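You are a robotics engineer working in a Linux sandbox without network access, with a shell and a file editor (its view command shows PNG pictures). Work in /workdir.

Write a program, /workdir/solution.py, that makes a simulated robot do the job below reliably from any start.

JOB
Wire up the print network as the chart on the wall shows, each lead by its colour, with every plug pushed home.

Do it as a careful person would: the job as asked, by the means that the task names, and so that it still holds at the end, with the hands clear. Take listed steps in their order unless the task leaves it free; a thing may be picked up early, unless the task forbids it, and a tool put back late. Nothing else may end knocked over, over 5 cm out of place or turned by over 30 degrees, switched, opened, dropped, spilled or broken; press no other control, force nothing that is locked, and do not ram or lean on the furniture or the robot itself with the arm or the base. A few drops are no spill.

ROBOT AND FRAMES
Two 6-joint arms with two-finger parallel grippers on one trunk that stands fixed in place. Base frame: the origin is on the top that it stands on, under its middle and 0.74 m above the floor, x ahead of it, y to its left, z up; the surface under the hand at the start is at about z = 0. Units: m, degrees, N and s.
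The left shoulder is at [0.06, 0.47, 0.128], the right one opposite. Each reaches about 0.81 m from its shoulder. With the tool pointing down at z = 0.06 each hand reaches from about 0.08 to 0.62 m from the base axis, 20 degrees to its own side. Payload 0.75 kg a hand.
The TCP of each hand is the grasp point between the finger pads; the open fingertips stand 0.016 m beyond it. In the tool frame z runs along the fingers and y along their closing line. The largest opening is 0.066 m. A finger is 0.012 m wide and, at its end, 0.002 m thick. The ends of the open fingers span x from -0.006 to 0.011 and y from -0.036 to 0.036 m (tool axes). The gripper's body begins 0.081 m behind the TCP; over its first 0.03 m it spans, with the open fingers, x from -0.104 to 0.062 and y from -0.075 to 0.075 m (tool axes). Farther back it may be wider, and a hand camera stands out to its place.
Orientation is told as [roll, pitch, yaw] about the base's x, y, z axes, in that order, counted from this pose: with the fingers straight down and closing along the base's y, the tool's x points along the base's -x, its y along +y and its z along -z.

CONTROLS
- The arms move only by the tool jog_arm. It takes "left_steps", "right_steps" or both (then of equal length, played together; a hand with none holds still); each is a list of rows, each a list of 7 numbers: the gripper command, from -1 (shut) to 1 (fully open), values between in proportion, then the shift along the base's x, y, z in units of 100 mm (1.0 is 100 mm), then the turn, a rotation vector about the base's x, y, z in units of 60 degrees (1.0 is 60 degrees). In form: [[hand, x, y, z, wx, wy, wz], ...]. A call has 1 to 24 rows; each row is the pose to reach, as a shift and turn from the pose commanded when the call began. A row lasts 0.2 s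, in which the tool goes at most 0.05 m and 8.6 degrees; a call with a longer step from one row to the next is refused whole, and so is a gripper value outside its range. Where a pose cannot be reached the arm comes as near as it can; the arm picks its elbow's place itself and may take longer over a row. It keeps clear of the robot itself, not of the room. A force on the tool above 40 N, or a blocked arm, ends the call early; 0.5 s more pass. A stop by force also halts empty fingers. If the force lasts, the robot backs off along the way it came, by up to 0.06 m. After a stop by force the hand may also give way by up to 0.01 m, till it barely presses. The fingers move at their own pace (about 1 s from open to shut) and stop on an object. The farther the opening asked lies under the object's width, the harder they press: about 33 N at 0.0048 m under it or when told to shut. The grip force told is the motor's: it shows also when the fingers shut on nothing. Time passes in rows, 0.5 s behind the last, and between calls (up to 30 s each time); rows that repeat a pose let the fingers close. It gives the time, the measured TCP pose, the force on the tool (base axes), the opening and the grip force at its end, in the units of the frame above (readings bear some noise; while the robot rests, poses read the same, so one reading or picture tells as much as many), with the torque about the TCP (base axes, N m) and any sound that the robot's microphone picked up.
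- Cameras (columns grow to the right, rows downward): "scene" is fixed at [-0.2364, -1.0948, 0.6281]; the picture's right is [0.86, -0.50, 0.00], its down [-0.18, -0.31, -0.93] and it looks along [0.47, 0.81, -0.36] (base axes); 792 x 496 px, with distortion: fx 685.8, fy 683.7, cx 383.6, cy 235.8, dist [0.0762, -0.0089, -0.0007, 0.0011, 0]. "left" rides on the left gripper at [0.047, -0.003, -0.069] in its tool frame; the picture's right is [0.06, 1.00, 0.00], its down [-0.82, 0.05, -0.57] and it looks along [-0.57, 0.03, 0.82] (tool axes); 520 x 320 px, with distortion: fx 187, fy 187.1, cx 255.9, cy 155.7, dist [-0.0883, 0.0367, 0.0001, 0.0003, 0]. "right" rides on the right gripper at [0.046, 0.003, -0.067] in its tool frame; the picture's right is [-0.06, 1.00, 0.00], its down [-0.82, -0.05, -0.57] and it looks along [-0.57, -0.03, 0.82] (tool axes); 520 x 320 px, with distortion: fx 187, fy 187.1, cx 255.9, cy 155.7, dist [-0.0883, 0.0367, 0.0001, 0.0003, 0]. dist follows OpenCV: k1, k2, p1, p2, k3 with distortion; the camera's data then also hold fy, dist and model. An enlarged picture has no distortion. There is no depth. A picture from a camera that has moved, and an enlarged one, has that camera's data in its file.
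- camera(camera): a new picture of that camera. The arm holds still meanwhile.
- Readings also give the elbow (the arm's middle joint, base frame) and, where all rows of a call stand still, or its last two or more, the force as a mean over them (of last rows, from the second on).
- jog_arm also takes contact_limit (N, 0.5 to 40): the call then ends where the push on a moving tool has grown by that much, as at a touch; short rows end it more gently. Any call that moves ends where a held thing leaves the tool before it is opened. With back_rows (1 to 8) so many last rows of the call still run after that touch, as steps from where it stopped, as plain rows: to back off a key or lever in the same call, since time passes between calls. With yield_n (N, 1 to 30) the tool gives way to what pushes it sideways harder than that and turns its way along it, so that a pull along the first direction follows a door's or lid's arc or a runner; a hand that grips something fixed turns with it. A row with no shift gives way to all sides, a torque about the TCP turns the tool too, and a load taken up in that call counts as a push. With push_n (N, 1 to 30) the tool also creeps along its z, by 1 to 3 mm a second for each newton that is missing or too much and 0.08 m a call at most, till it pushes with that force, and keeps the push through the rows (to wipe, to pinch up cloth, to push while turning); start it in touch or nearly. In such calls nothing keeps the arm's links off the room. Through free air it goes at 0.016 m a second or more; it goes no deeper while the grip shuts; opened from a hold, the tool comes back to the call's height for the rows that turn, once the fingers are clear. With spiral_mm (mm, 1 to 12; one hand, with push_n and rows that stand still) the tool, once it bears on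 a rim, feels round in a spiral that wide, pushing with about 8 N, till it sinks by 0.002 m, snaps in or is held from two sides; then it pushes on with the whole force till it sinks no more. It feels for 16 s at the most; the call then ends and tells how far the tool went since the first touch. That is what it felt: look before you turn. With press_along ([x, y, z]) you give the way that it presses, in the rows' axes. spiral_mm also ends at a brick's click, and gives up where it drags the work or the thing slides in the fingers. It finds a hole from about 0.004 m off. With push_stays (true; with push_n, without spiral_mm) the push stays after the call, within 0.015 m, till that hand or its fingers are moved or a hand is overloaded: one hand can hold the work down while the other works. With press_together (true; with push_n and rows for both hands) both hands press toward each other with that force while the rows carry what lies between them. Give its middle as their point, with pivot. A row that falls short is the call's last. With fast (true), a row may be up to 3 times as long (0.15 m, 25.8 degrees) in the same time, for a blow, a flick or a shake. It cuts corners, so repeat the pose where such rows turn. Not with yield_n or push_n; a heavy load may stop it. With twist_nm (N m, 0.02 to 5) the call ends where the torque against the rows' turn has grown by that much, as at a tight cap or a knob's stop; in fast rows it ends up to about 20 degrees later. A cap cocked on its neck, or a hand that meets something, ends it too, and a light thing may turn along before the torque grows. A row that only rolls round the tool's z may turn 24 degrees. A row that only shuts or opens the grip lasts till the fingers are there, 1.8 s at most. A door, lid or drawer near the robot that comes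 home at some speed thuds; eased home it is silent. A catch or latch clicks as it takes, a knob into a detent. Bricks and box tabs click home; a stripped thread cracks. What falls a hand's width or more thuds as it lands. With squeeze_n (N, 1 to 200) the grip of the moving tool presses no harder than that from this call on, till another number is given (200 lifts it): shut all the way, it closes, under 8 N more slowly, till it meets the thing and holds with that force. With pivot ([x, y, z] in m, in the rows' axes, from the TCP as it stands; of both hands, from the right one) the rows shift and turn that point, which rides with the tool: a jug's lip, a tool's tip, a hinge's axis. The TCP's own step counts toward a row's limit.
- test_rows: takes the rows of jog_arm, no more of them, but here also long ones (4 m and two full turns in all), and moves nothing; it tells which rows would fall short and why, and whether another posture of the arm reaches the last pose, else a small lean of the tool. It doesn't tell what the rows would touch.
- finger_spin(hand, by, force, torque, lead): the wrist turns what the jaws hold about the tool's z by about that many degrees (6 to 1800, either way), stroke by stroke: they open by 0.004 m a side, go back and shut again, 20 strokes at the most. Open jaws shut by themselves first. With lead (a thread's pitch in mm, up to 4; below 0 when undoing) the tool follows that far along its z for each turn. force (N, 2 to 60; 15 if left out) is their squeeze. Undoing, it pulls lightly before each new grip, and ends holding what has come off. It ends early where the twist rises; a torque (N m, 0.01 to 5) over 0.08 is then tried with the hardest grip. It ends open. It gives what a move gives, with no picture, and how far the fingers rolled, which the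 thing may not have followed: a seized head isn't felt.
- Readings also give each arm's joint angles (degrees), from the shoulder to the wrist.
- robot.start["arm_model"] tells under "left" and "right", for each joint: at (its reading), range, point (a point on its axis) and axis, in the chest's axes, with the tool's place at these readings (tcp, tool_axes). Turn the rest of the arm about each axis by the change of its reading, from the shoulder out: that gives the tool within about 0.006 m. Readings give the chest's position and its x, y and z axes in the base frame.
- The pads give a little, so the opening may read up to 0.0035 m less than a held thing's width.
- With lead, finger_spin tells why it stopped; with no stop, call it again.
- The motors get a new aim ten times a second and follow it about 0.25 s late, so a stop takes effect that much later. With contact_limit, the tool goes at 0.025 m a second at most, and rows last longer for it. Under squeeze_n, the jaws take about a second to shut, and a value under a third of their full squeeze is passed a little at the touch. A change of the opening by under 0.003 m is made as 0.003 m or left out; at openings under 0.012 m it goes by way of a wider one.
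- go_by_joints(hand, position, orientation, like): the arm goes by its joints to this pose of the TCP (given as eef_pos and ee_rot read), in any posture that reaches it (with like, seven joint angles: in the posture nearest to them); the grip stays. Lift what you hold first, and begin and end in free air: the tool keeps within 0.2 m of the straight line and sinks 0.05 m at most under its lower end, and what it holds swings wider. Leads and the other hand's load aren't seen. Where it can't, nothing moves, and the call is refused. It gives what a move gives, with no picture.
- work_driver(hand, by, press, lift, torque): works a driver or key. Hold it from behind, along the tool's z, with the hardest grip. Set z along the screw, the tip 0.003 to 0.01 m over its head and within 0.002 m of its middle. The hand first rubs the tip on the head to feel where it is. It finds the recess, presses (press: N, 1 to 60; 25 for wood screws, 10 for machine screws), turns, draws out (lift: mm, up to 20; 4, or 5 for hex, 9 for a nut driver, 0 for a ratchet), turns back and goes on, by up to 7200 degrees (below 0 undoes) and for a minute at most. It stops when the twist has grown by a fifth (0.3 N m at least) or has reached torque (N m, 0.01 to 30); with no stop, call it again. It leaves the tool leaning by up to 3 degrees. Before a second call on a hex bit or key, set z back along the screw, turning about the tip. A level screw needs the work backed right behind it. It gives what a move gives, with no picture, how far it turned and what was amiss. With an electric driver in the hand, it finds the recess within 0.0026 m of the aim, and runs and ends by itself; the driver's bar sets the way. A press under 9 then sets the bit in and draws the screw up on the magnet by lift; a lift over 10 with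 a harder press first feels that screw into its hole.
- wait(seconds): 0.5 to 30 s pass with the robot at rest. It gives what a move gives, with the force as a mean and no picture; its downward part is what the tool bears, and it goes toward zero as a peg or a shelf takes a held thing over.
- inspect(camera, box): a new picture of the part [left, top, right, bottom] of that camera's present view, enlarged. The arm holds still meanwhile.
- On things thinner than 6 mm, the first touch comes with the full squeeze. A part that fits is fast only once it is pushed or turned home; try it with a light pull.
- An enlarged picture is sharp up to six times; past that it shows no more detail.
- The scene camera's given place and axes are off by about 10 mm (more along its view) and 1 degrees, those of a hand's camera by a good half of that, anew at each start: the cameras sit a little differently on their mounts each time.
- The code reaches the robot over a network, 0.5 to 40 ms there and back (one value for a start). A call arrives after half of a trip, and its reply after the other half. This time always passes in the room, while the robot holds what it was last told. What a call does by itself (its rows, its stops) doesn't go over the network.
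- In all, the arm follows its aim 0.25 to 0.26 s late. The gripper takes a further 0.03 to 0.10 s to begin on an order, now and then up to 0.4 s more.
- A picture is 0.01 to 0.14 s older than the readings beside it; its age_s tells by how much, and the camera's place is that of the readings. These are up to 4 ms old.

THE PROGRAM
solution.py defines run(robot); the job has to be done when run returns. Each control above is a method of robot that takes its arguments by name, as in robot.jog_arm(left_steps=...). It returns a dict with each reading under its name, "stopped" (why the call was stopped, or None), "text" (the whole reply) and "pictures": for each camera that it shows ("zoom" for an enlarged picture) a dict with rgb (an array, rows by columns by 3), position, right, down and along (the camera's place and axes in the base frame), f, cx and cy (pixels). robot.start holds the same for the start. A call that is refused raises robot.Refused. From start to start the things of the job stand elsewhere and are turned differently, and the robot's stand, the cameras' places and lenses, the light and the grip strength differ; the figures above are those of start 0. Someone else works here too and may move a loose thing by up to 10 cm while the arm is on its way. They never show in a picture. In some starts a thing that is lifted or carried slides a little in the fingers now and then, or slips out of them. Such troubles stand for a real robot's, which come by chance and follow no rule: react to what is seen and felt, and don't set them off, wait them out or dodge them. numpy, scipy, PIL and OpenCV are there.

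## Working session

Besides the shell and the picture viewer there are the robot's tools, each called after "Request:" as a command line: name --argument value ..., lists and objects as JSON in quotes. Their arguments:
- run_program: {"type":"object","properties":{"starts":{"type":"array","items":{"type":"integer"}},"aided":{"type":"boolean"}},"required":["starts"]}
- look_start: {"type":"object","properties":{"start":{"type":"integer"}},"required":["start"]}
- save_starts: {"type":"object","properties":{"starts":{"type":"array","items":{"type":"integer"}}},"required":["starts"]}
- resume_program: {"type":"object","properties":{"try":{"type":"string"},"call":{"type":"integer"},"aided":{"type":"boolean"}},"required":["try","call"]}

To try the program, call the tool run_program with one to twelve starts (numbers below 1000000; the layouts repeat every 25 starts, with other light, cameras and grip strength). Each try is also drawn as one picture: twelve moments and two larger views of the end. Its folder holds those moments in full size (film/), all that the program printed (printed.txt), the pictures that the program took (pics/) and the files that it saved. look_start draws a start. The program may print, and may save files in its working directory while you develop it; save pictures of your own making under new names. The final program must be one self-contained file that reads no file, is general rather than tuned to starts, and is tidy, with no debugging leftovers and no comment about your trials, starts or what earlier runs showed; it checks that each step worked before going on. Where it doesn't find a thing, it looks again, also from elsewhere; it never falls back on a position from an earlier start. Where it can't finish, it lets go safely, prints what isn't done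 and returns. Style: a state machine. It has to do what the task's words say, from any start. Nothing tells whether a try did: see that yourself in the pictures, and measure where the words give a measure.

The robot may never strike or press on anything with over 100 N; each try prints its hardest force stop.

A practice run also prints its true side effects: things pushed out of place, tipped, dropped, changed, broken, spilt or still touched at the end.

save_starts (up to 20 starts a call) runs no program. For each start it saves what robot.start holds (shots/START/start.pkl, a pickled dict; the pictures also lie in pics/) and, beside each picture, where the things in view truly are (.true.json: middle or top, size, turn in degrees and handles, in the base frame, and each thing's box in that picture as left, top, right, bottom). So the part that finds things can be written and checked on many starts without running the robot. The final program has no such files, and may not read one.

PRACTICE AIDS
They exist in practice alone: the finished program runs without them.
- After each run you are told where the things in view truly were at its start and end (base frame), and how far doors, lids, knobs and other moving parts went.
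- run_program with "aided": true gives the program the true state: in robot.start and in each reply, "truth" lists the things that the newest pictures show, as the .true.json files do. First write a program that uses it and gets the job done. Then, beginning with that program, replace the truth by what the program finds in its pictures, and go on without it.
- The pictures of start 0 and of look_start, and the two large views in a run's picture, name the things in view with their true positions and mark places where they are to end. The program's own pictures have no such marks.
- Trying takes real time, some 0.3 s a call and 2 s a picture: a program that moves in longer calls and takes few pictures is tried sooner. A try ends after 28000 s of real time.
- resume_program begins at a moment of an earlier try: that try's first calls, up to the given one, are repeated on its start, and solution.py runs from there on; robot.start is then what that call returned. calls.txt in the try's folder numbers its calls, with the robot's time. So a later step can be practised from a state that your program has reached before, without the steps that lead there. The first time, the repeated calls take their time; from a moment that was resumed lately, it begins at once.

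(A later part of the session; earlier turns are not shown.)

```bash
cd /workdir && cat src/10_geom.py src/50_arm.py
```

```text
from collections import Counter
from contextlib import suppress
from dataclasses import dataclass
from itertools import product

import cv2
import numpy as np
from scipy.linalg import block_diag
from scipy.optimize import lsq_linear
from scipy.spatial.transform import Rotation

MM = 0.001
DEG = np.pi / 180


# ---------------------------------------------------------------------------------------------
# Geometry
# ---------------------------------------------------------------------------------------------

def turn(vector):
    return Rotation.from_rotvec(vector).as_matrix()


def frame(axes=np.eye(3), origin=(0, 0, 0)):
    pose = np.eye(4)
    pose[:3, :3], pose[:3, 3] = axes, origin
    return pose


def inverse(pose):
    return frame(pose[:3, :3].T, -pose[:3, :3].T @ pose[:3, 3])


def apply(pose, points):
    return np.asarray(points) @ pose[:3, :3].T + pose[:3, 3]


def moved(pose, step):
    """The pose shifted by step[:3] and turned about its own origin by step[3:], in outer axes."""
    return frame(turn(step[3:]) @ pose[:3, :3], pose[:3, 3] + step[:3])


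def shifted(pose, shift):
    return frame(pose[:3, :3], pose[:3, 3] + shift)


def between(start, end):
    """The step for which moved(start, step) is end."""
    rotation = Rotation.from_matrix(end[:3, :3] @ start[:3, :3].T)
    return np.r_[end[:3, 3] - start[:3, 3], rotation.as_rotvec()]


def unit(vectors):
    return vectors / (np.linalg.norm(vectors, axis=-1, keepdims=True) + 1e-12)


def heading(pose):
    return np.arctan2(pose[1, 0], pose[0, 0])


def grid(*axes):
    return np.stack(np.meshgrid(*axes, indexing="ij"), axis=-1).reshape(-1, len(axes))


def ramp(values, zero, one):
    return np.clip((values - zero) / (one - zero), 0, 1)


def tool_axes(roll_pitch_yaw):
    return Rotation.from_euler("xyz", roll_pitch_yaw, degrees=True).as_matrix() * [-1, 1, -1]


def tilted(tilt, yaw=0):
    """Tool axes with the fingers leaning forward from straight down, then turned about the vertical."""
    return tool_axes([0, -tilt, yaw])


def spread(shift, angle):
    """A 6 x 6 covariance from standard deviations in mm and degrees (one value or three each)."""
    return np.diag(np.r_[np.ones(3) * shift * MM, np.ones(3) * angle * DEG] ** 2)


def in_axes(covariance, axes):
    both = np.kron(np.eye(2), axes)
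    return both @ covariance @ both.T


class Picture:
    """An undistorted picture of a hand camera, with the camera's pose as the robot reads it."""

    def __init__(self, data):
        self.rgb = np.asarray(data["rgb"], np.float32)
        self.grey = self.rgb.mean(axis=2)
        self.size = np.array(self.grey.shape[::-1])
        self.f = float(data["f"])
        self.centre = np.array([data["cx"], data["cy"]], float)
        axes = Rotation.from_matrix(np.column_stack([data["right"], data["down"], data["along"]]))
        self.read_pose = frame(axes.as_matrix(), data["position"])

    def project(self, points):
        """Pixels of points given in the camera's frame."""
        return points[..., :2] / np.maximum(points[..., 2:], 1e-4) * self.f + self.centre

    def contains(self, pixels, margin=3):
        return np.all((pixels >= margin) & (pixels <= self.size - 1 - margin), axis=-1)

    def on_plane(self, image, to_camera, origin, along_columns, along_rows, size):
        """The image as it lies on a plane, and a mask of the part of the plane that is in view."""
        axes = to_camera[:3, :3]
        columns = np.column_stack([axes @ along_columns, axes @ along_rows, apply(to_camera, origin)])
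        lens = np.array([[self.f, 0, self.centre[0]], [0, self.f, self.centre[1]], [0, 0, 1]])
        flags = cv2.INTER_LINEAR | cv2.WARP_INVERSE_MAP
        flat = cv2.warpPerspective(image, lens @ columns, size, flags=flags,
                                   borderMode=cv2.BORDER_REPLICATE)
        seen = cv2.warpPerspective(np.ones_like(self.grey), lens @ columns, size, flags=flags) > 0.99
        depth = columns[2] @ np.stack([*np.meshgrid(*map(np.arange, size)), np.ones(size[::-1])], 1)
        return flat, seen & (depth > 0)


def sample(image, pixels):
    pixels = pixels.astype(np.float32)
    return cv2.remap(image, pixels[..., 0], pixels[..., 1], cv2.INTER_LINEAR,
                     borderMode=cv2.BORDER_REPLICATE)


def blurred(image, sigma):
    return cv2.GaussianBlur(image, (0, 0), sigma)


def cover(mask, picture, to_camera, solids):
    """Sets the mask to 1 where the convex solids, each given by its corners, show in the picture."""
    for corners in solids:
        points = apply(to_camera, corners)
        if points[:, 2].min() > 5 * MM:
            hull = cv2.convexHull(picture.project(points).astype(np.float32))
            cv2.fillConvexPoly(mask, np.int32(hull * 4), 1, shift=2)
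    return mask


def best_offsets(response, window):
    """For each row of edge responses: the offset of the peak from the middle, and its height."""
    reach = response.shape[1] // 2
    inner = response[:, 1:-1]
    peaks = np.where((inner >= response[:, :-2]) & (inner > response[:, 2:]), inner, 0)
    offsets = np.arange(1 - reach, reach)
    index = np.argmax(peaks * np.exp(-0.5 * (offsets / np.reshape(window, (-1, 1))) ** 2), axis=1)
    rows = np.arange(len(response))
    low, top, high = (response[rows, index + k] for k in range(3))
    fraction = np.clip(0.5 * (low - high) / np.minimum(low - 2 * top + high, -1e-6), -0.5, 0.5)
    return offsets[index] + fraction, peaks[rows, index]


def edge_step(picture, pose, points, normals, offsets, weights, prior, prior_covariance, scale):
    """One robust update of an object's pose in the camera's frame from matched edge points.

    The points (camera frame) were seen `offsets` pixels along their image normals. Returns the new
    pose, what the edges alone tell about it (information matrix), and each point's final weight.
    """
    depth = points[:, 2:]
    gradient = np.c_[normals, -np.sum(normals * points[:, :2], axis=1) / depth[:, 0]]
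    gradient *= picture.f / depth
    jacobian = np.c_[gradient, np.cross(points - pose[:3, 3], gradient)]
    stiffness = np.linalg.inv(prior_covariance)
    pull = stiffness @ between(pose, prior)
    step = np.zeros(6)
    for width in (4 * scale, 2 * scale, scale, scale):
        fit = np.clip(1 - ((offsets - jacobian @ step) / width) ** 2, 0, 1) ** 2
        weighted = jacobian.T * (weights * fit)
        information = weighted @ jacobian
        step = np.linalg.solve(information + stiffness, weighted @ offsets + pull)
    return moved(pose, step), information, fit * (weights > 0)


# ---------------------------------------------------------------------------------------------
# The arms
# ---------------------------------------------------------------------------------------------

JOINTS = [0, 1, 3, 4, 5, 6]                                     # the reading at index 2 never moves
STIFFNESS = np.array([70, 230, 260, 50, 90, 10.0])              # N m per radian
FULL_GAP = 66 * MM
MOST_GIVE = 56 * MM                                             # any farther off its aim, an arm is stopped
SIDE_LIMIT = 0.525                                              # in the row's frame; the side wall is just beyond


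class Kinematics:
    def __init__(self, model, chest):
        self.zero = np.radians(model["at"])[JOINTS]
        self.limits = np.radians(model["range"])[JOINTS]
        self.points = np.array(model["point"])[JOINTS] + chest
        self.axes = unit(np.array(model["axis"], float)[JOINTS])
        self.cross = np.array([np.cross(np.eye(3), axis) for axis in self.axes])
        axes = Rotation.from_matrix(np.transpose(model["tool_axes"])).as_matrix()
        self.rest = frame(axes, np.add(model["tcp"], chest))

    def chain(self, joints):
        """The tool's pose, its Jacobian, and the places of the joints."""
        angles = (joints - self.zero)[:, None, None]
        turns = np.eye(3) + np.sin(angles) * self.cross + (1 - np.cos(angles)) * self.cross @ self.cross
        pose, points, axes = np.eye(4), np.empty((6, 3)), np.empty((6, 3))
        for i, rotation in enumerate(turns):
            points[i], axes[i] = apply(pose, self.points[i]), pose[:3, :3] @ self.axes[i]
            pose = pose @ frame(rotation, self.points[i] - rotation @ self.points[i])
        pose = pose @ self.rest
        return pose, np.vstack([np.cross(axes, pose[:3, 3] - points).T, axes.T]), points

    def tool(self, joints):
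        return self.chain(joints)[0]

    def upper_arm_corners(self, joints):
        """The two corners behind the elbow, which swing outward when the arm leans back."""
        across = turn(self.axes[0] * (joints[0] - self.zero[0])) @ self.axes[1]
        back = np.cross([0, 0, 1], across) * (0.025 - 0.3 * np.sin(joints[1]))
        return self.points[0] + back + np.outer([0.05, -0.05], across)

    def friction(self, joints):
        """How far each joint trails its aim. The shoulder's share grows with the arm's reach."""
        places = self.chain(joints)[2]
        reach = np.linalg.norm(places[4, :2] - places[0, :2])
        return np.array([0.12, 1.65 * reach, 0.33, 0.1, 0.13, 0.09]) * DEG

    def solve(self, goal, joints):
        """The joints next to the given ones that bring the tool to the goal, or None."""
        for _ in range(40):
            pose, jacobian, _ = self.chain(joints)
            error = between(pose, goal)
            if np.abs(error).max() < 1e-6:
                return joints
            step = np.linalg.solve(jacobian.T @ jacobian + 1e-7 * np.eye(6), jacobian.T @ error)
            joints = joints + step * min(1, 0.3 / np.abs(step).max())
        return None


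class Calibration:
    """A Kalman filter for where a hand truly is in the row's frame, given the motors' readings."""

    ROW, OFFSETS, BACKLASH, MOUNT, DRIFT = slice(0, 3), slice(3, 9), slice(9, 15), slice(15, 21), slice(21, 27)
    DRIFT_SPREAD = spread(0.7, 0.2)

    def __init__(self, kinematics, tool_in_camera):
        self.kinematics = kinematics
        self.tool_in_camera, self.camera_in_tool = tool_in_camera, inverse(tool_in_camera)
        self.state = np.zeros(27)
        self.state[self.ROW] = 0.48, 0.06, 0
        self.covariance = block_diag(
            np.diag([0.06, 0.06, 2 * DEG]) ** 2, np.diag(np.array([0.5, 1, 1, 2.5, 2.5, 2.5]) * DEG) ** 2,
            np.diag(np.array([0.1, 0.05, 0.05, 0.2, 0.1, 0.15]) * DEG) ** 2, spread(0.7, 0.3),
            self.DRIFT_SPREAD)

    def row(self, state=None):
        x, y, yaw = (self.state if state is None else state)[self.ROW]
        return frame(turn([0, 0, yaw]), [x, y, 0])

    def true_joints(self, joints, lean, state):
        return joints + state[self.OFFSETS] - state[self.BACKLASH] * lean

    def camera(self, joints, lean, state=None):
        state = self.state if state is None else state
        tool = inverse(self.row(state)) @ self.kinematics.tool(self.true_joints(joints, lean, state))
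        return moved(tool @ moved(self.camera_in_tool, state[self.MOUNT]), state[self.DRIFT])

    def joints_for(self, tool, joints, lean):
        """The readings at which the tool truly has this pose, or None if it can't."""
        state = self.state
        camera = moved(tool @ inverse(self.tool_in_camera), -state[self.DRIFT])
        goal = self.row() @ camera @ inverse(moved(self.camera_in_tool, state[self.MOUNT]))
        start = self.true_joints(joints, lean, state)
        solved = self.kinematics.solve(goal, start)
        return None if solved is None else joints + solved - start

    def travelled(self, distance):
        kept = np.exp(-distance / 0.15)
        self.state[self.DRIFT] *= kept
        self.covariance[self.DRIFT] *= kept
        self.covariance[:, self.DRIFT] *= kept
        self.covariance[self.DRIFT, self.DRIFT] += self.DRIFT_SPREAD * (1 - kept ** 2)

    def predict(self, joints, lean):
        """The camera's pose, its covariance, and its Jacobian with regard to the state."""
        camera = self.camera(joints, lean)
        jacobian = np.column_stack([between(camera, self.camera(joints, lean, self.state + nudge))
                                    for nudge in 1e-5 * np.eye(len(self.state))]) / 1e-5
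        return camera, jacobian @ self.covariance @ jacobian.T, jacobian

    def correct(self, joints, lean, seen, information, doubt):
        """Takes in the camera's pose as fitted to a picture, with the prediction as its prior."""
        information = np.linalg.solve(np.eye(6) + information @ doubt, information)
        for _ in range(3):
            camera, covariance, jacobian = self.predict(joints, lean)
            shared = self.covariance @ jacobian.T
            self.state += shared @ np.linalg.solve(covariance, between(camera, seen))
        self.covariance -= shared @ np.linalg.solve(np.eye(6) + information @ covariance, information) @ shared.T
        self.covariance = (self.covariance + self.covariance.T) / 2


def hand_points(gap):
    """Points on the outside of a hand in tool axes; the first four are the fingertips."""
    half = gap / 2 / MM
    side = np.array([[7.4, half, 16], [-2.9, half, 16], [-11, half + 2, -7], [-20, half + 5, -35],
                     [-22, half + 42, -70], [18, half + 42, -55], [-25, 77, -85], [25, 77, -85], [-30, 50, -85],
                     [62, 30, -85], [-66, 21, -95], [-102, 21, -96], [-111, 21, -117]])
    return np.stack([side, side * [1, -1, 1]], axis=1).reshape(-1, 3) * MM


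def finger_distance(tool, gap, points):
    """About how far the nearest of the points is from the wedge that the two fingers span."""
    x, y, z = apply(inverse(tool), points).T
    back = np.maximum(16 * MM - z, 0)
    beyond = [z - 16 * MM, np.abs(y) - gap / 2 - 0.62 * back, -3 * MM - back / 3 - x, x - 7.5 * MM - back / 6]
    return np.max(beyond, axis=0).min()


def device_distance(points):
    """How far each point (row frame) is from the nearest device."""
    middles = np.array([-device.middle for device in DEVICES]) * MM
    sizes = np.array([[device.width / 2, device.top] for device in DEVICES]) * MM
    beyond = np.stack(np.broadcast_arrays(-points[:, :1], np.abs(points[:, 1:2] - middles) - sizes[:, 0],
                                          points[:, 2:] - sizes[:, 1]), axis=-1)
    return (np.linalg.norm(np.maximum(beyond, 0), axis=-1) + np.minimum(beyond.max(axis=-1), 0)).min(axis=1)


class Setback(Exception):
    """A step did not work out."""


class Unreachable(Setback):
    """The arm has no safe way to a pose."""


class Arm:
    """Moves one hand to poses in the row's frame, making up for the friction in its joints."""

    def __init__(self, robot, hand):
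        self.robot, self.hand = robot, hand
        self.side = 1 if hand == "left" else -1
        self.heard = set()
        self.kinematics = Kinematics(robot.start["arm_model"][hand], robot.start["chest position"])
        self.take_in(robot.start)
        self.aim = self.joints
        self.opening = FULL_GAP
        whole = Picture(robot.start["pictures"][hand])
        self.lens = whole.f, whole.centre, whole.size
        self.stated_mount = inverse(whole.read_pose) @ self.read_pose
        self.calibration = Calibration(self.kinematics, self.stated_mount)
        self.home_joints = self.joints

    def take_in(self, reply):
        self.reply = reply
        self.listen(reply)
        self.read_pose = frame(tool_axes(self.reading("ee_rot")), self.reading("eef_pos"))
        coarse = np.radians(self.reading("joint angles"))[JOINTS]
        fine = self.kinematics.solve(self.read_pose, coarse)
        self.joints = coarse if fine is None or np.abs(fine - coarse).max() > DEG else fine
        self.friction = self.kinematics.friction(self.joints)

    def listen(self, reply):
        """Notes the snap of a plug that goes home and the pop of one that comes out."""
        lines = [line for line in reply.get("text", "").splitlines() if line.startswith("heard")]
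        self.heard |= {sound for sound in ("snap", "pop") for line in lines if sound in line}

    def reading(self, name):
        return np.array(self.reply[f"{self.hand}_{name}"])

    @property
    def gap(self):
        return float(self.reading("finger_gap"))

    @property
    def lean(self):
        """For each joint, from -1 to 1: the side on which friction holds it off its aim."""
        return np.clip((self.aim - self.joints) / self.friction, -1, 1)

    @property
    def camera(self):
        return self.calibration.camera(self.joints, self.lean)

    @property
    def tool(self):
        return self.camera @ self.calibration.tool_in_camera

    @property
    def shoulder(self):
        return apply(inverse(self.calibration.row()), self.kinematics.points[0])

    def ease(self, tool, joints, opening):
        """1 for a posture well clear of the joints' limits and of the room, below 0 for a bad one."""
        limits = self.kinematics.limits
        points = apply(tool, hand_points(opening))
        upper_arm = apply(inverse(self.calibration.row()), self.kinematics.upper_arm_corners(joints))
        elbow, wrist = joints[[2, 4]] / DEG
        return min(1, (elbow - 14) / 25, (162 - elbow) / 10, (wrist - 7) / 15,
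                   np.min(np.minimum(joints - limits[:, 0], limits[:, 1] - joints)) / (8 * DEG) - 0.2,
                   (SIDE_LIMIT - max(points[:, 1].max(), upper_arm[:, 1].max())) / 0.015,
                   device_distance(points[6:]).min() / 0.012 - 0.3, points[6:, 2].min() / 0.012 - 0.5)

    def posture(self, tool):
        return self.calibration.joints_for(tool, self.home_joints, np.zeros(6))

    def ease_at(self, tool, opening=None):
        joints = self.posture(tool)
        return -9 if joints is None else self.ease(tool, joints, self.opening if opening is None else opening)

    def reaches(self, *poses):
        return all(self.ease_at(pose) > 0.2 for pose in poses)

    def first_reachable(self, *poses):
        return next((pose for pose in poses if self.ease_at(pose) > 0.1), poses[-1])

    def viewpoint(self, target, distance, below, tilts, yaws=(0, 20, -20, 40, -40)):
        """A pose from which the target shows `below` degrees under the picture's middle, or None."""
        in_tool = apply(inverse(self.calibration.tool_in_camera),
                        distance * np.array([0, -np.sin(below * DEG), np.cos(below * DEG)]))
        for yaw in yaws:
            for tilt in tilts:
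                axes = tilted(tilt, -yaw * self.side)
                pose = frame(axes, target - axes @ in_tool)
                if self.ease_at(pose, FULL_GAP) > 0.5:
                    return pose
        return None

    def plan(self, goals, stride=0.03):
        """The joints' aims, row by row, for straight moves through the goals."""
        pose, joints, lean, aims = self.tool, self.joints, self.lean, []
        least = min(-0.1, self.ease(pose, joints, self.opening) - 0.3)
        for goal in goals:
            step = between(pose, goal)
            count = int(max(np.linalg.norm(step[:3]) / stride, np.linalg.norm(step[3:]) / (5 * DEG))) + 1
            for k in range(1, count + 1):
                tool = moved(pose, step * k / count)
                ahead = self.calibration.joints_for(tool, joints, lean)
                if ahead is None or self.ease(tool, ahead, self.opening) < least:
                    raise Unreachable("no straight way")
                joints, lean = ahead, np.clip(lean + (ahead - joints) / (0.03 * DEG), -1, 1)
                aims.append(joints + lean * self.kinematics.friction(joints))
            pose = goal
        return aims

    def plan_by_joints(self, postures):
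        """The joints' aims for a move through the postures that keeps clear of table and devices."""
        path, aims = [self.joints], []
        for posture in postures:
            way = posture - path[-1]
            for joints in np.linspace(path[-1], posture, int(np.abs(way).max() / (4 * DEG)) + 2)[1:]:
                path.append(joints)
                aims.append(joints + np.sign(way) * self.kinematics.friction(joints))
        tools = [self.calibration.camera(joints, 0) @ self.calibration.tool_in_camera for joints in path]
        room = np.array([[self.ease(tool, joints, self.opening) / 30, tool[2, 3], *device_distance(tool[None, :3, 3])]
                         for tool, joints in zip(tools, path)])
        if (room.min(axis=0) < np.min([room[0], room[-1], [0, 0.1, 0.07]], axis=0) - 0.01).any():
            raise Unreachable("no clear way")
        return aims

    def play(self, aims, touching=False, **options):
        """Takes the joints' aims through the given ones. Only a move in touch may be stopped early."""
        rows = []
        for before, after in zip([self.aim, *aims], aims):
            step = between(self.kinematics.tool(before), self.kinematics.tool(after))
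            count = int(max(np.linalg.norm(step[:3]) / 0.045, np.linalg.norm(step[3:]) / (8 * DEG))) + 1
            rows += list(np.linspace(before, after, count + 1)[1:])
        for first in range(0, len(rows), 24):
            origin, read_before = self.kinematics.tool(self.aim), self.read_pose
            part, lean = rows[first:first + 24], self.lean
            for step in np.diff([self.aim, *part], axis=0):
                lean = np.clip(lean + step / self.friction, -1, 1)
            steps = [[2 * self.opening / FULL_GAP - 1,
                      *(between(origin, self.kinematics.tool(aim)) / ([0.1] * 3 + [60 * DEG] * 3)).tolist()]
                     for aim in part]
            self.take_in(self.robot.jog_arm(**{f"{self.hand}_steps": steps}, **options))
            step = between(read_before, self.read_pose)
            self.calibration.travelled(np.linalg.norm(step[:3]) + 0.2 * np.linalg.norm(step[3:]) + MM)
            stopped = self.reply["stopped"]
            self.aim = self.joints if stopped else part[-1]
            if stopped and touching:
                return stopped
            if stopped:
                raise Setback(stopped)
            if not touching:
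                self.aim = self.joints + lean * self.friction
        return None

    def move(self, *goals, stride=0.03, rest=0):
        aims = self.plan(goals, stride)
        self.play(aims + aims[-1:] * rest)

    def travel(self, goal, opening=None):
        """Goes to a pose in free air: straight if it can, else by the joints."""
        self.opening = self.opening if opening is None else opening
        end = self.posture(goal)
        if end is None or self.ease(goal, end, self.opening) < -0.1:
            raise Unreachable("out of reach")
        for planner, way in ((self.plan, [goal]), (self.plan_by_joints, [end]),
                             (self.plan_by_joints, [self.home_joints, end])):
            with suppress(Unreachable):
                aims = planner(way)
                return self.play(aims + aims[-1:])
        raise Unreachable("no way there")

    def grip(self, opening):
        self.opening = opening
        self.play([self.aim])

    def relax(self):
        """Takes the load off a tool that is in touch."""
        self.play([self.joints], touching=True)

    def jacobian_at(self, point):
        """The Jacobian, in the row's axes, of the tool's pose about a point given in the tool's frame."""
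        jacobian = np.kron(np.eye(2), self.calibration.row()[:3, :3].T) @ self.kinematics.chain(self.joints)[1]
        jacobian[:3] += np.cross(jacobian[3:].T, self.tool[:3, :3] @ point).T
        return jacobian

    def edge_forward(self, goal, tip):
        """One small step toward the goal that lines up a tip (tool frame) across the row's x.

        Shoulder and elbow keep their direction, since turning back costs them millimetres.
        """
        jacobian = self.jacobian_at(tip)
        error = np.r_[apply(goal, tip) - apply(self.tool, tip), between(self.tool, goal)[3:]]
        weights = 1 / np.array([1.2 * MM, 0.2 * MM, 0.2 * MM, 0.7 * DEG, 0.7 * DEG, 0.7 * DEG])
        forward = np.linalg.lstsq(jacobian, np.eye(6)[0])[0] * [0, 1, 1, 0, 0, 0]
        bounds = np.where(forward > 0, 0, -np.inf), np.where(forward < 0, 0, np.inf)
        step = lsq_linear(jacobian * weights[:, None], error * weights, bounds).x
        lean = np.clip(self.lean + step / (0.03 * DEG), -1, 1)
        self.play([self.joints + step + lean * self.friction])

    def feel_for_hole(self, radius):
        """Presses lightly along the row's x and feels round. Returns whether the tool sank in."""
        stopped = self.play([self.aim] * 2, touching=True, push_n=6, spiral_mm=radius,
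                            press_along=self.calibration.row()[:3, 0].tolist())
        if not stopped:     # a stop at a touch is what sets the commanded pose back on the tool
            forward = np.linalg.lstsq(self.jacobian_at(np.zeros(3)), np.eye(6)[0])[0]
            self.play([self.aim + forward * way for way in np.arange(4, 17, 4) * MM], touching=True, contact_limit=1)
        return "sank" in (stopped or "")

    def press(self, goal, tip, force):
        """Aims the tool so that, held at the goal, its tip presses along the row's x with this force.

        Returns whether the force on the tool stopped the arm.
        """
        joints = self.calibration.joints_for(goal, self.joints, self.lean)
        if joints is None:
            raise Unreachable("out of reach")
        jacobian = self.jacobian_at(tip)[:3]
        give = jacobian[0] * force / STIFFNESS
        give *= min(1, MOST_GIVE / np.linalg.norm(jacobian @ give))
        return bool(self.play(list(np.linspace(self.aim, joints + give, 4)[1:]), touching=True))

    def picture(self, target, width):
        """An enlarged picture, so many of the camera's pixels wide, around a point in the row's frame."""
        f, centre, size = self.lens
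        point = apply(inverse(self.camera), target)
        half = size * width / size[0] / 2
        middle = np.clip(centre + f * point[:2] / point[2], half, size - half)
        reply = self.robot.inspect(camera=self.hand, box=np.r_[middle - half, middle + half].round(1).tolist())
        self.listen(reply)
        return Picture(reply["pictures"]["zoom"])

    def look(self, target, width, ignored=(), watched=()):
        """Takes a picture, corrects the calibration by the fronts in it, and returns it as a view.

        `ignored` and `watched` are convex things that hide the fronts; the view keeps the watched ones.
        """
        picture, calibration = self.picture(target, width), self.calibration
        prior, covariance, _ = calibration.predict(self.joints, self.lean)
        hidden = finger_mask(picture, self.gap, calibration.tool_in_camera)
        cover(hidden, picture, inverse(prior), ignored)
        covered = cover(hidden.copy(), picture, inverse(prior), watched)
        seen, information, matched = FRONTS.locate(picture, prior, covariance, covered)
        surprise = between(prior, seen) @ np.linalg.solve(covariance, between(prior, seen))
        located = len(matched) > 50 and surprise < 60
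        if located:
            doubt = spread(3, 1) if covariance[0, 0] > 0.02 ** 2 else spread(0.15, 0.08)
            calibration.correct(self.joints, self.lean, seen, information, doubt)
        return View(picture, self.camera, hidden, len(matched) * located)
```

```bash
cd /workdir && cat src/70_job.py | sed -n 1,420p
```

```text
# ---------------------------------------------------------------------------------------------
# The job
# ---------------------------------------------------------------------------------------------

WIDE, NEAR, CLOSE = 320, 260, 220       # widths of the enlarged pictures, in the camera's pixels
OPENING = 26 * MM                       # wide enough for a plug, narrow enough for its neighbours
NARROW = 15 * MM                        # for a cord
SHUT = 3 * MM
HOVER = 45 * MM
GLIDE = 1.5 * MM                        # fingertips that slide forward any lower dig into the table
GRIPS = np.array([4, 4, 0, 7]) * MM     # grasp points behind a plug's middle, for one try after another
TILTS = (30, 30, 40, 25)                # of the hand, likewise
AIMS = np.array([0.7, 0.7, 2.7, -1.3]) * MM         # heights above a socket's middle, likewise
AXIS = np.array([0, 0.6]) * MM          # where the tip is reckoned to be when it slides in freely
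PUSHES = ((10, 0, 0), (17, 0, 0), (18, 2, 0), (18, -2, 0), (18, 0, 1.5), (18, 0, -1.5),     # N, pitch, yaw
          (23, 3, 0), (23, -3, 0), (23, 0, 2.5), (23, 0, -2.5), (27, 1.5, 0), (27, -1.5, 0))
MOST_SETBACKS = 22                      # for one socket, or for all that belongs to no socket
MOST_SEARCHES = 8                       # for one lead
SURVEY = [(-0.11, y) for y in (-0.38, -0.16, 0.06, 0.27)]


def backed(tool, distance):
    return tool @ frame(origin=(0, 0, -distance))


def home(socket):
    """The pose of a plug that is pushed home."""
    return shifted(socket.pose, [-BODY / 2 - 2 * MM, 0, 0])


def leaning(socket):
    """The pose of a plug that has come out and hangs by its tip."""
    return socket.pose @ frame(turn([0, -25 * DEG, 0])) @ frame(origin=-SHAPES[socket.kind].tip)


def grasp_for(plug, kind, tilt, behind=GRIPS[0]):
    """The tool's pose for taking a plug, on the table or in a socket, down to its underside."""
    height = SHAPES[kind].height / 2
    level = frame(turn([0, 0, heading(plug)]), [*plug[:2, 3], height if plug[2, 3] < 0.03 else plug[2, 3]])
    reach = -(hand_points(0)[:4] @ tilted(tilt).T)[:, 2].min()
    return level @ frame(tilted(tilt), [-behind, 0, reach + 1.2 * MM - height])


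def crowding(tool, sockets):
    """From 0 to 1: how much the plugs in these sockets are in the way of the open fingers."""
    spines = [apply(home(socket), SPINE - [15 * MM, 0, 0]) for socket in sockets]
    return ramp(min((finger_distance(tool, OPENING, spine) for spine in spines), default=1), 12 * MM, 0)


@dataclass
class Task:
    """One plug on its way into one socket."""
    colour: str
    socket: Socket
    plug: Plug
    arm: Arm
    tilt: float
    direct: bool = True         # if not, it first has to be laid down somewhere handier
    by_cord: bool = False       # the fingers can't get at it where it is
    latched: bool = False       # it has snapped in before and was only drawn out a little, so it won't snap again
    landing: tuple = None       # the pose and the opening at which the fingers come down
    pull: np.ndarray = None     # on its cord
    held: np.ndarray = None     # its pose in the tool's frame
    entries: int = 0

    @property
    def kind(self):
        return self.socket.kind

    @property
    def shape(self):
        return SHAPES[self.kind]

    @property
    def gripped(self):
        return self.arm.opening == 0 and self.shape.height - 3 * MM < self.arm.gap < self.shape.width + 1.5 * MM

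    @property
    def on_its_side(self):
        """Whether the fingers, whose pads give a little, hold the plug by its top and its underside."""
        return self.kind != "dc" and self.arm.gap < self.shape.height - 0.45 * MM

    @property
    def shade(self):
        """The name of the colour that the plug shows between the fingers."""
        return f"shaded {self.colour}" if self.colour in ("grey", "blue") else self.colour

    @property
    def snapped(self):
        return "snap" in self.arm.heard

    @property
    def backward(self):
        """The level direction from the plug, as it was last seen, toward its cord."""
        return -unit(self.plug.pose[:3, 0] * [1, 1, 0])

    @property
    def tip_in_tool(self):
        return apply(self.held, self.shape.tip)

    @property
    def tip(self):
        """Where the plug's tip is, from the middle of the socket's mouth."""
        return apply(self.arm.tool, self.tip_in_tool) - self.socket.pose[:3, 3]

    @property
    def off_axis(self):
        return np.linalg.norm(self.tip[1:] - AXIS)

    def tool_at(self, depth, aside=(0, 0), pitch=0, yaw=0):
        """The tool's pose at which the plug's tip is this deep in its socket."""
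        tip = self.socket.pose @ frame(turn([0, pitch * DEG, yaw * DEG]), [depth, *aside])
        return tip @ frame(origin=-self.shape.tip) @ inverse(self.held)

    def grounded(self, tool):
        """This pose of the tool, raised or lowered until the plug or a fingertip is just above the table."""
        plug = apply(tool @ self.held, np.vstack([self.shape.body, self.shape.nose]))
        lowest = min(plug[:, 2].min() - 2 * MM, apply(tool, hand_points(0)[:4])[:, 2].min() - 3.2 * MM)
        return shifted(tool, [0, 0, -lowest])

    def check_grip(self):
        if not self.gripped:
            raise Setback("the fingers don't hold the plug")

    def is_well_held(self):
        """Whether the fingers have the middle of the plug's body, so that a push won't turn it in them."""
        fingertips = apply(inverse(self.held), hand_points(0)[:4])
        pitch = np.arcsin((tilted(self.tilt) @ self.held[:3, 0])[2])
        return -7 * MM < fingertips[:, 0].mean() < 10 * MM and fingertips[:, 2].min() < 0 and abs(pitch) < 14 * DEG

    def press(self, force, pitch=0, yaw=0):
        goal = self.tool_at(self.tip[0] + np.sign(force) * MM, self.tip[1:], pitch, yaw)
        return self.arm.press(goal, self.tip_in_tool, force)


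class Job:
    """The state machine. Each state is a method that returns the next state, or None at the end."""

    def __init__(self, robot):
        self.troubles = Setback, robot.Refused
        self.left, self.right = Arm(robot, "left"), Arm(robot, "right")
        self.working = None
        self.calibrated = []
        self.wiring = {}                                    # socket: colour
        self.loose = {colour: [] for colour in COLOURS}     # the plugs on the table
        self.proud = {}                                     # socket: a plug that is in it, but not home
        self.seated = set()
        self.checked = set()
        self.setbacks = Counter()
        self.failed_checks = Counter()
        self.searches = Counter()
        self.refusals = Counter()                           # times that no hold on a cord was found
        self.rolls = Counter()                              # times that a plug lay on its side
        self.task = None

    def run(self, state):
        while state is not None:
            try:
                state = state()
            except self.troubles as trouble:
                state = self.after_setback(state, trouble)

    def after_setback(self, state, trouble):
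        task = self.task
        print(f"{state.__name__}{f' ({task.socket.name})' if task else ''}: {trouble}")
        if state == self.finish:
            return None
        self.setbacks[task and task.socket] += 1
        if self.setbacks[None] > MOST_SETBACKS:
            return self.finish
        if task is None or state == self.release:
            self.task = None
            return self.choose
        lost = task.arm.gap < 2 * MM
        if lost and state in (self.enter, self.push, self.withdraw):
            self.proud[task.socket] = Plug(home(task.socket), 0)
        if lost or task.held is None or state == self.put_down:
            return self.release
        return self.withdraw if state in (self.enter, self.push) else self.put_down

    # Looking

    def park(self, arm):
        arm.travel(inverse(arm.calibration.row()) @ frame(tilted(0), [0.34, 0.42 * arm.side, 0.21]))

    def use(self, arm):
        if self.working is not arm:
            self.park(self.left if arm is self.right else self.right)
            self.working = arm
        return arm

    def look(self, target, width, held=(), sockets=()):
        """A view from where the working arm is. It shows no plugged-in plug but those in `sockets`."""
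        def hulls(among):
            return [hull for socket in among for hull in SHAPES[socket.kind].hulls(home(socket))]

        return self.working.look(target, width, hulls({*self.seated, *self.proud} - {*sockets}),
                                 [*held, *hulls(sockets)])

    def face(self, target, distance, below, tilts, yaws=(0, 20, -20, 40, -40)):
        """Turns a hand's camera on the target. Returns whether an arm could."""
        arms = [self.left, self.right] if target[1] > -0.06 else [self.right, self.left]
        if abs(target[1] + 0.06) < 0.08:
            arms.sort(key=lambda arm: arm is not self.working)
        for arm in arms:
            pose = arm.viewpoint(target, distance, below, tilts, yaws)
            if pose is not None:
                with suppress(Unreachable):
                    self.use(arm).travel(pose, FULL_GAP)
                    return True
        return False

    def open_sockets(self, colour):
        return [socket for socket in SOCKETS
                if self.wiring[socket] == colour and socket not in self.seated and socket not in self.proud]

    def missing(self):
        """The open sockets of the leads that have a plug whose place is not known."""
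        return [socket for colour, plugs in self.loose.items() for socket in self.open_sockets(colour)
                if len(plugs) < len(self.open_sockets(colour)) and self.setbacks[socket] < MOST_SETBACKS]

    def note_plugs(self, view, colour):
        """Brings the list of a colour's loose plugs up to date, and returns the ones in view."""
        sockets = self.open_sockets(colour)
        least = 0.35 if all(self.searches[socket] < 4 for socket in sockets) else 0.22
        seen = view.loose_plugs(colour, sockets[0].kind, least)[:len(sockets)] if sockets else []
        kept = [plug for plug in self.loose[colour] if not view.shows_plug(plug.pose)
                and all(separation(plug.pose, other.pose) > 12 * MM for other in seen)]
        self.loose[colour] = sorted(seen + kept, key=lambda plug: -plug.score - 0.25 * (plug in seen))[:len(sockets)]
        return seen

    def look_at_table(self, x, y, distances=(0.33, 0.28), yaws=(0, 20, -20, 40, -40)):
        if any(self.face(np.array([x, y, 0]), distance, 24, (10, 0, -10, 20), yaws) for distance in distances):
            view = self.look(np.array([x + 0.02, y, 0]), WIDE)
            for colour in COLOURS:
                self.note_plugs(view, colour)

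    def look_at_held(self):
        expected = self.task.arm.tool @ self.task.held
        return self.look(apply(expected, [5 * MM, 0, 5 * MM]), CLOSE, held=self.task.shape.hulls(expected))

    def find_held(self, pitches, reach):
        """Fits the plug in the hand to a new picture. Returns its pose in the tool's frame, how well
        that matches, and how well the pose known so far matches."""
        task, arm, view = self.task, self.task.arm, self.look_at_held()
        expected = arm.tool @ task.held
        poses = [expected @ frame(turn([0, pitch * DEG, 0])) for pitch in pitches]
        shifts = grid(np.arange(-reach, reach + 1), [0], np.arange(-reach, reach + 1)) * MM @ expected[:3, :3].T
        lead = task.shade, task.kind
        start, best = view.best_match(*lead, poses, shifts)
        near, score = view.best_match(*lead, poses[:1], shifts[np.abs(shifts).max(axis=1) < 3.5 * MM])
        start, prior = (near, expected) if score > best - 0.08 else (start, start)
        pose = view.refine(*lead, start, prior, spread(np.array([2, 0.4, 1.5]), np.array([0.7, 2.5, 0.7])))
        return inverse(arm.tool) @ pose, view.match(*lead, pose)[0], view.match(*lead, expected)[0]

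    def find_in_socket(self, view, socket):
        colour = self.wiring[socket]
        poses = [socket.pose @ frame(turn([0, 0, yaw * DEG])) @ inverse(socket.pose) @ home(socket)
                 for yaw in (0, 6, -6, 12, -12, 19, -19)]
        start, _ = view.best_match(colour, socket.kind, poses, grid(np.arange(-12, 3.1, 0.5), [0], [0]) * MM)
        pose = view.refine(colour, socket.kind, start, start, spread(np.array([2, 0.7, 0.3]), 1))
        return Plug(pose, view.match(colour, socket.kind, pose)[0])

    # Planning

    def way(self, plug, socket):
        """The arm and the tilt that best take a plug at this pose to a socket, or None."""
        options, liked = [], TILTS[self.setbacks[socket] % len(TILTS)]
        for arm in (self.left, self.right):
            for tilt in sorted(range(15, 51, 5), key=lambda tilt: abs(tilt - liked - 1)):
                end = grasp_for(home(socket), socket.kind, tilt)
                ease = arm.ease_at(end, OPENING)
                if ease > 0.3:
                    ease = min(ease, 0.3 + arm.ease_at(shifted(end, [-0.05, 0, 0.02]), OPENING))
                if ease > 0.3:
                    ease = min(ease, 0.2 + self.ease_of_pick(arm, plug, socket.kind, tilt))
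                if ease > 0.3:
                    options.append((ease - abs(tilt - liked) / 60 + 0.1 * (arm is self.working), arm, tilt))
                if ease >= 1:
                    break
        return max(options, key=lambda option: option[0])[1:] if options else None

    def ease_of_pick(self, arm, plug, kind, tilt):
        grasp = grasp_for(plug, kind, tilt)
        return min(1 - 0.8 * crowding(grasp, self.seated),
                   *(arm.ease_at(backed(grasp, back), OPENING) for back in np.linspace(0, HOVER, 4)))

    def cord_from(self, socket, plug=None):
        """About where the cord hangs and lies, as far as it rests on this plug being in this socket."""
        colour = self.wiring[socket]
        seated = [home(other) for other in self.seated - {socket} if self.wiring[other] == colour]
        loose = [other.pose for other in self.loose[colour] if other is not plug]
        course = cord_course(home(socket), [*seated, *loose, home(socket)][0])
        return np.vstack([apply(home(socket), SPINE)[:, :2], course if seated else course[:len(course) // 2]])

    def handy_spot(self, task, near, room=0.09):
        """A free place near a point, with so much room before it, from which a plug can go to its socket."""
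        others = [plug.pose for plugs in self.loose.values() for plug in plugs]
        cords = [self.cord_from(socket) for socket in self.seated]
        spots = [frame(turn([0, 0, yaw * DEG]), [x, near[1] + y, task.shape.height / 2])
                 for x, y, yaw in grid(np.arange(-room, -0.2, -0.03), np.arange(-0.15, 0.16, 0.015), [0, 20, -20])]

        def cost(spot):
            taken = sum(ramp(separation(spot, other), 0.035, 0.015) for other in others)
            taken += max((ramp(distance_to_grip(cord, spot), 0.035, 0.012) for cord in cords), default=0)
            taken += ramp(separation(spot, task.plug.pose), 0.025, 0.01) / 3
            return taken + 3 * abs(spot[1, 3] - near[1]) + abs(spot[0, 3] + 0.1) + abs(heading(spot)) / 5

        for spot in sorted(spots, key=cost):
            if self.ease_of_pick(task.arm, spot, task.kind, task.tilt) > 0.3 and self.way(spot, task.socket):
                return spot
        raise Setback("no place to lay the plug down")

    def task_for(self, plug, socket):
        colour, way = self.wiring[socket], self.way(plug.pose, socket)
        if socket in self.proud:
            return way and Task(colour, socket, plug, *way, by_cord=plug.pose[2, 0] > 0.3,
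                                latched=self.failed_checks[socket] in (1, 3))
        picks = ((self.ease_of_pick(arm, plug.pose, socket.kind, tilt) - abs(tilt - 15) / 100, arm, tilt)
                 for arm in (self.left, self.right) for tilt in range(-20, 61, 10))
        arm, tilt = way or max(picks, key=lambda pick: pick[0])[1:]
        under = any(distance_to_grip(self.cord_from(other), plug.pose) < 0.011
                    for other in self.seated if self.wiring[other] == colour)
        awkward = self.ease_of_pick(arm, plug.pose, socket.kind, tilt) < 0.21 or self.setbacks[socket] % 5 == 4
        return Task(colour, socket, plug, arm, tilt, direct=bool(way) and not under, by_cord=awkward)

    def hindrance(self, plug, socket, others):
        """For each of the other plugs: how much this one, once plugged in, hangs over it and crowds it."""
        cord = self.cord_from(socket, plug)
        return np.array([(2 * ramp(distance_to_grip(cord, other.pose), 0.035, 0.012)
                          + crowding(grasp_for(other.pose, socket.kind, 35), [socket])) * (other is not plug)
                         for other in others])

    def cost(self, plug, socket, caused, suffered):
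        """Low for what is best done now. Of plugs that hinder each other, one has to go first."""
        colour = self.wiring[socket]
        cost = caused - min(caused, suffered) / 2 + abs(plug.pose[1, 3] - socket.y)
        cost += 0.2 * max(0, self.setbacks[socket] - 2) + 0.3 * self.refusals[socket]
        left = len(self.open_sockets(colour))
        return cost - 0.3 * (left == 1) + 2 * (len(self.loose[colour]) < left)

    def pairs(self):
        """The plugs that are not home yet, each with its socket, the most pressing first."""
        pairs = []
        for colour, plugs in self.loose.items():
            sockets, plugs = self.open_sockets(colour), sorted(plugs, key=lambda plug: -plug.pose[1, 3])
            if len(plugs) == 1:
                sockets.sort(key=lambda socket: abs(socket.y - plugs[0].pose[1, 3]))
            pairs += zip(plugs, sockets)
        plugs = [plug for plug, _ in pairs]
        hemmed_in = sum(self.hindrance(None, socket, plugs) for socket in self.seated)
        table = np.array([self.hindrance(*pair, plugs) * (1 + hemmed_in / 2) for pair in pairs])
        costs = [self.cost(*pair, table[index].sum(), table[:, index].sum()) for index, pair in enumerate(pairs)]
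        pairs = [(plug, socket) for socket, plug in self.proud.items()] + [pairs[index] for index in np.argsort(costs)]
        return [(plug, socket) for plug, socket in pairs if self.setbacks[socket] < MOST_SETBACKS]

    # States

    def choose(self):
        if len(self.calibrated) < 2:
            return self.calibrate
        if not self.wiring:
            return self.read_chart
        for arm in (self.left, self.right):
            if "pop" in arm.heard and self.seated - self.checked:
                return self.check
            arm.heard.clear()
        searches = min((self.searches[socket] for socket in self.missing()), default=MOST_SEARCHES)
        for plug, socket in self.pairs() if searches > 1 else ():
            self.task = self.task_for(plug, socket)
            if self.task is not None:
                return self.take_cord if self.task.by_cord else self.approach
        if searches < MOST_SEARCHES:
            return self.search
        return self.check if self.seated - self.checked else self.finish

    def calibrate(self):
        """Finds where one hand's camera sits, and where the row is as that arm reads it."""
        arm = self.use(self.right if self.calibrated else self.left)
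        calibration, tries = arm.calibration, self.setbacks[None]
        base = inverse(calibration.row())
        over_table = [0.30 - 0.02 * (tries % 4), 0.22 * arm.side, 0.17]
        arm.travel(base @ frame(tilted(-10, 15 * (tries % 3) * arm.side), over_table), 0.03)
        tool, share = fit_fingers(arm.picture(arm.tool[:3, 3], NEAR), arm.gap, arm.stated_mount)
        if share < 0.6 - 0.05 * tries:
            raise Setback("the fingers' outline does not match")
        calibration.tool_in_camera, calibration.camera_in_tool = tool, inverse(tool)
        before_row = [0.33 - 0.02 * (tries % 2), (0.15 + 0.04 * (tries % 3)) * arm.side, 0.17]
        arm.travel(base @ frame(tilted(25), before_row), FULL_GAP)
        if not self.look(apply(arm.camera, [0, -0.02, 0.1]), NEAR).landmarks:
            raise Setback("the devices are not in view")
        inner, outer = (0, 0.23) if arm is self.left else (-0.17, -0.43)
        landmarks = []
        for y, distance, tilts, yaws in ((inner, 0.16, (35, 25, 45), (0, 15, 30)), (outer, 0.17, (15, 25), (-15, 0)),
                                         (inner, 0.2, (25, 35, 15), (15, 30, 0))):
            pose = arm.viewpoint(np.array([0, y, 0.05]), distance, 3, tilts, yaws)
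            if pose is not None:
                arm.travel(pose)
                landmarks.append(self.look(np.array([0, y, 0.04]), NEAR).landmarks)
        if sum(count > 300 for count in landmarks) < 2:
            arm.calibration = Calibration(arm.kinematics, arm.stated_mount)
            raise Setback("the fronts do not match")
        self.calibrated.append(arm)
        return self.choose

    def read_chart(self):
        """Each hand reads its half of the chart, counting from its own end."""
        half, tries, colours = len(SOCKETS) // 2, self.setbacks[None], {}
        for arm, y in ((self.right, -0.27), (self.left, 0.15)):
            target = np.array([WALL, y + 0.03 * arm.side * (tries % 3), 0.33 + 0.04 * (0, 1, -1)[tries // 3 % 3]])
            poses = (arm.viewpoint(target, distance, 22, (75, 70, 65, 60, 55), (0, 15))
                     for distance in (0.41, 0.37, 0.33))
            pose = next((pose for pose in poses if pose is not None), None)
            if pose is None:
                raise Unreachable("no view of the chart")
            self.use(arm).travel(pose, FULL_GAP)
            view = self.look(target, WIDE)
            colours[arm] = terminal_colours(view.picture, view.camera)
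```

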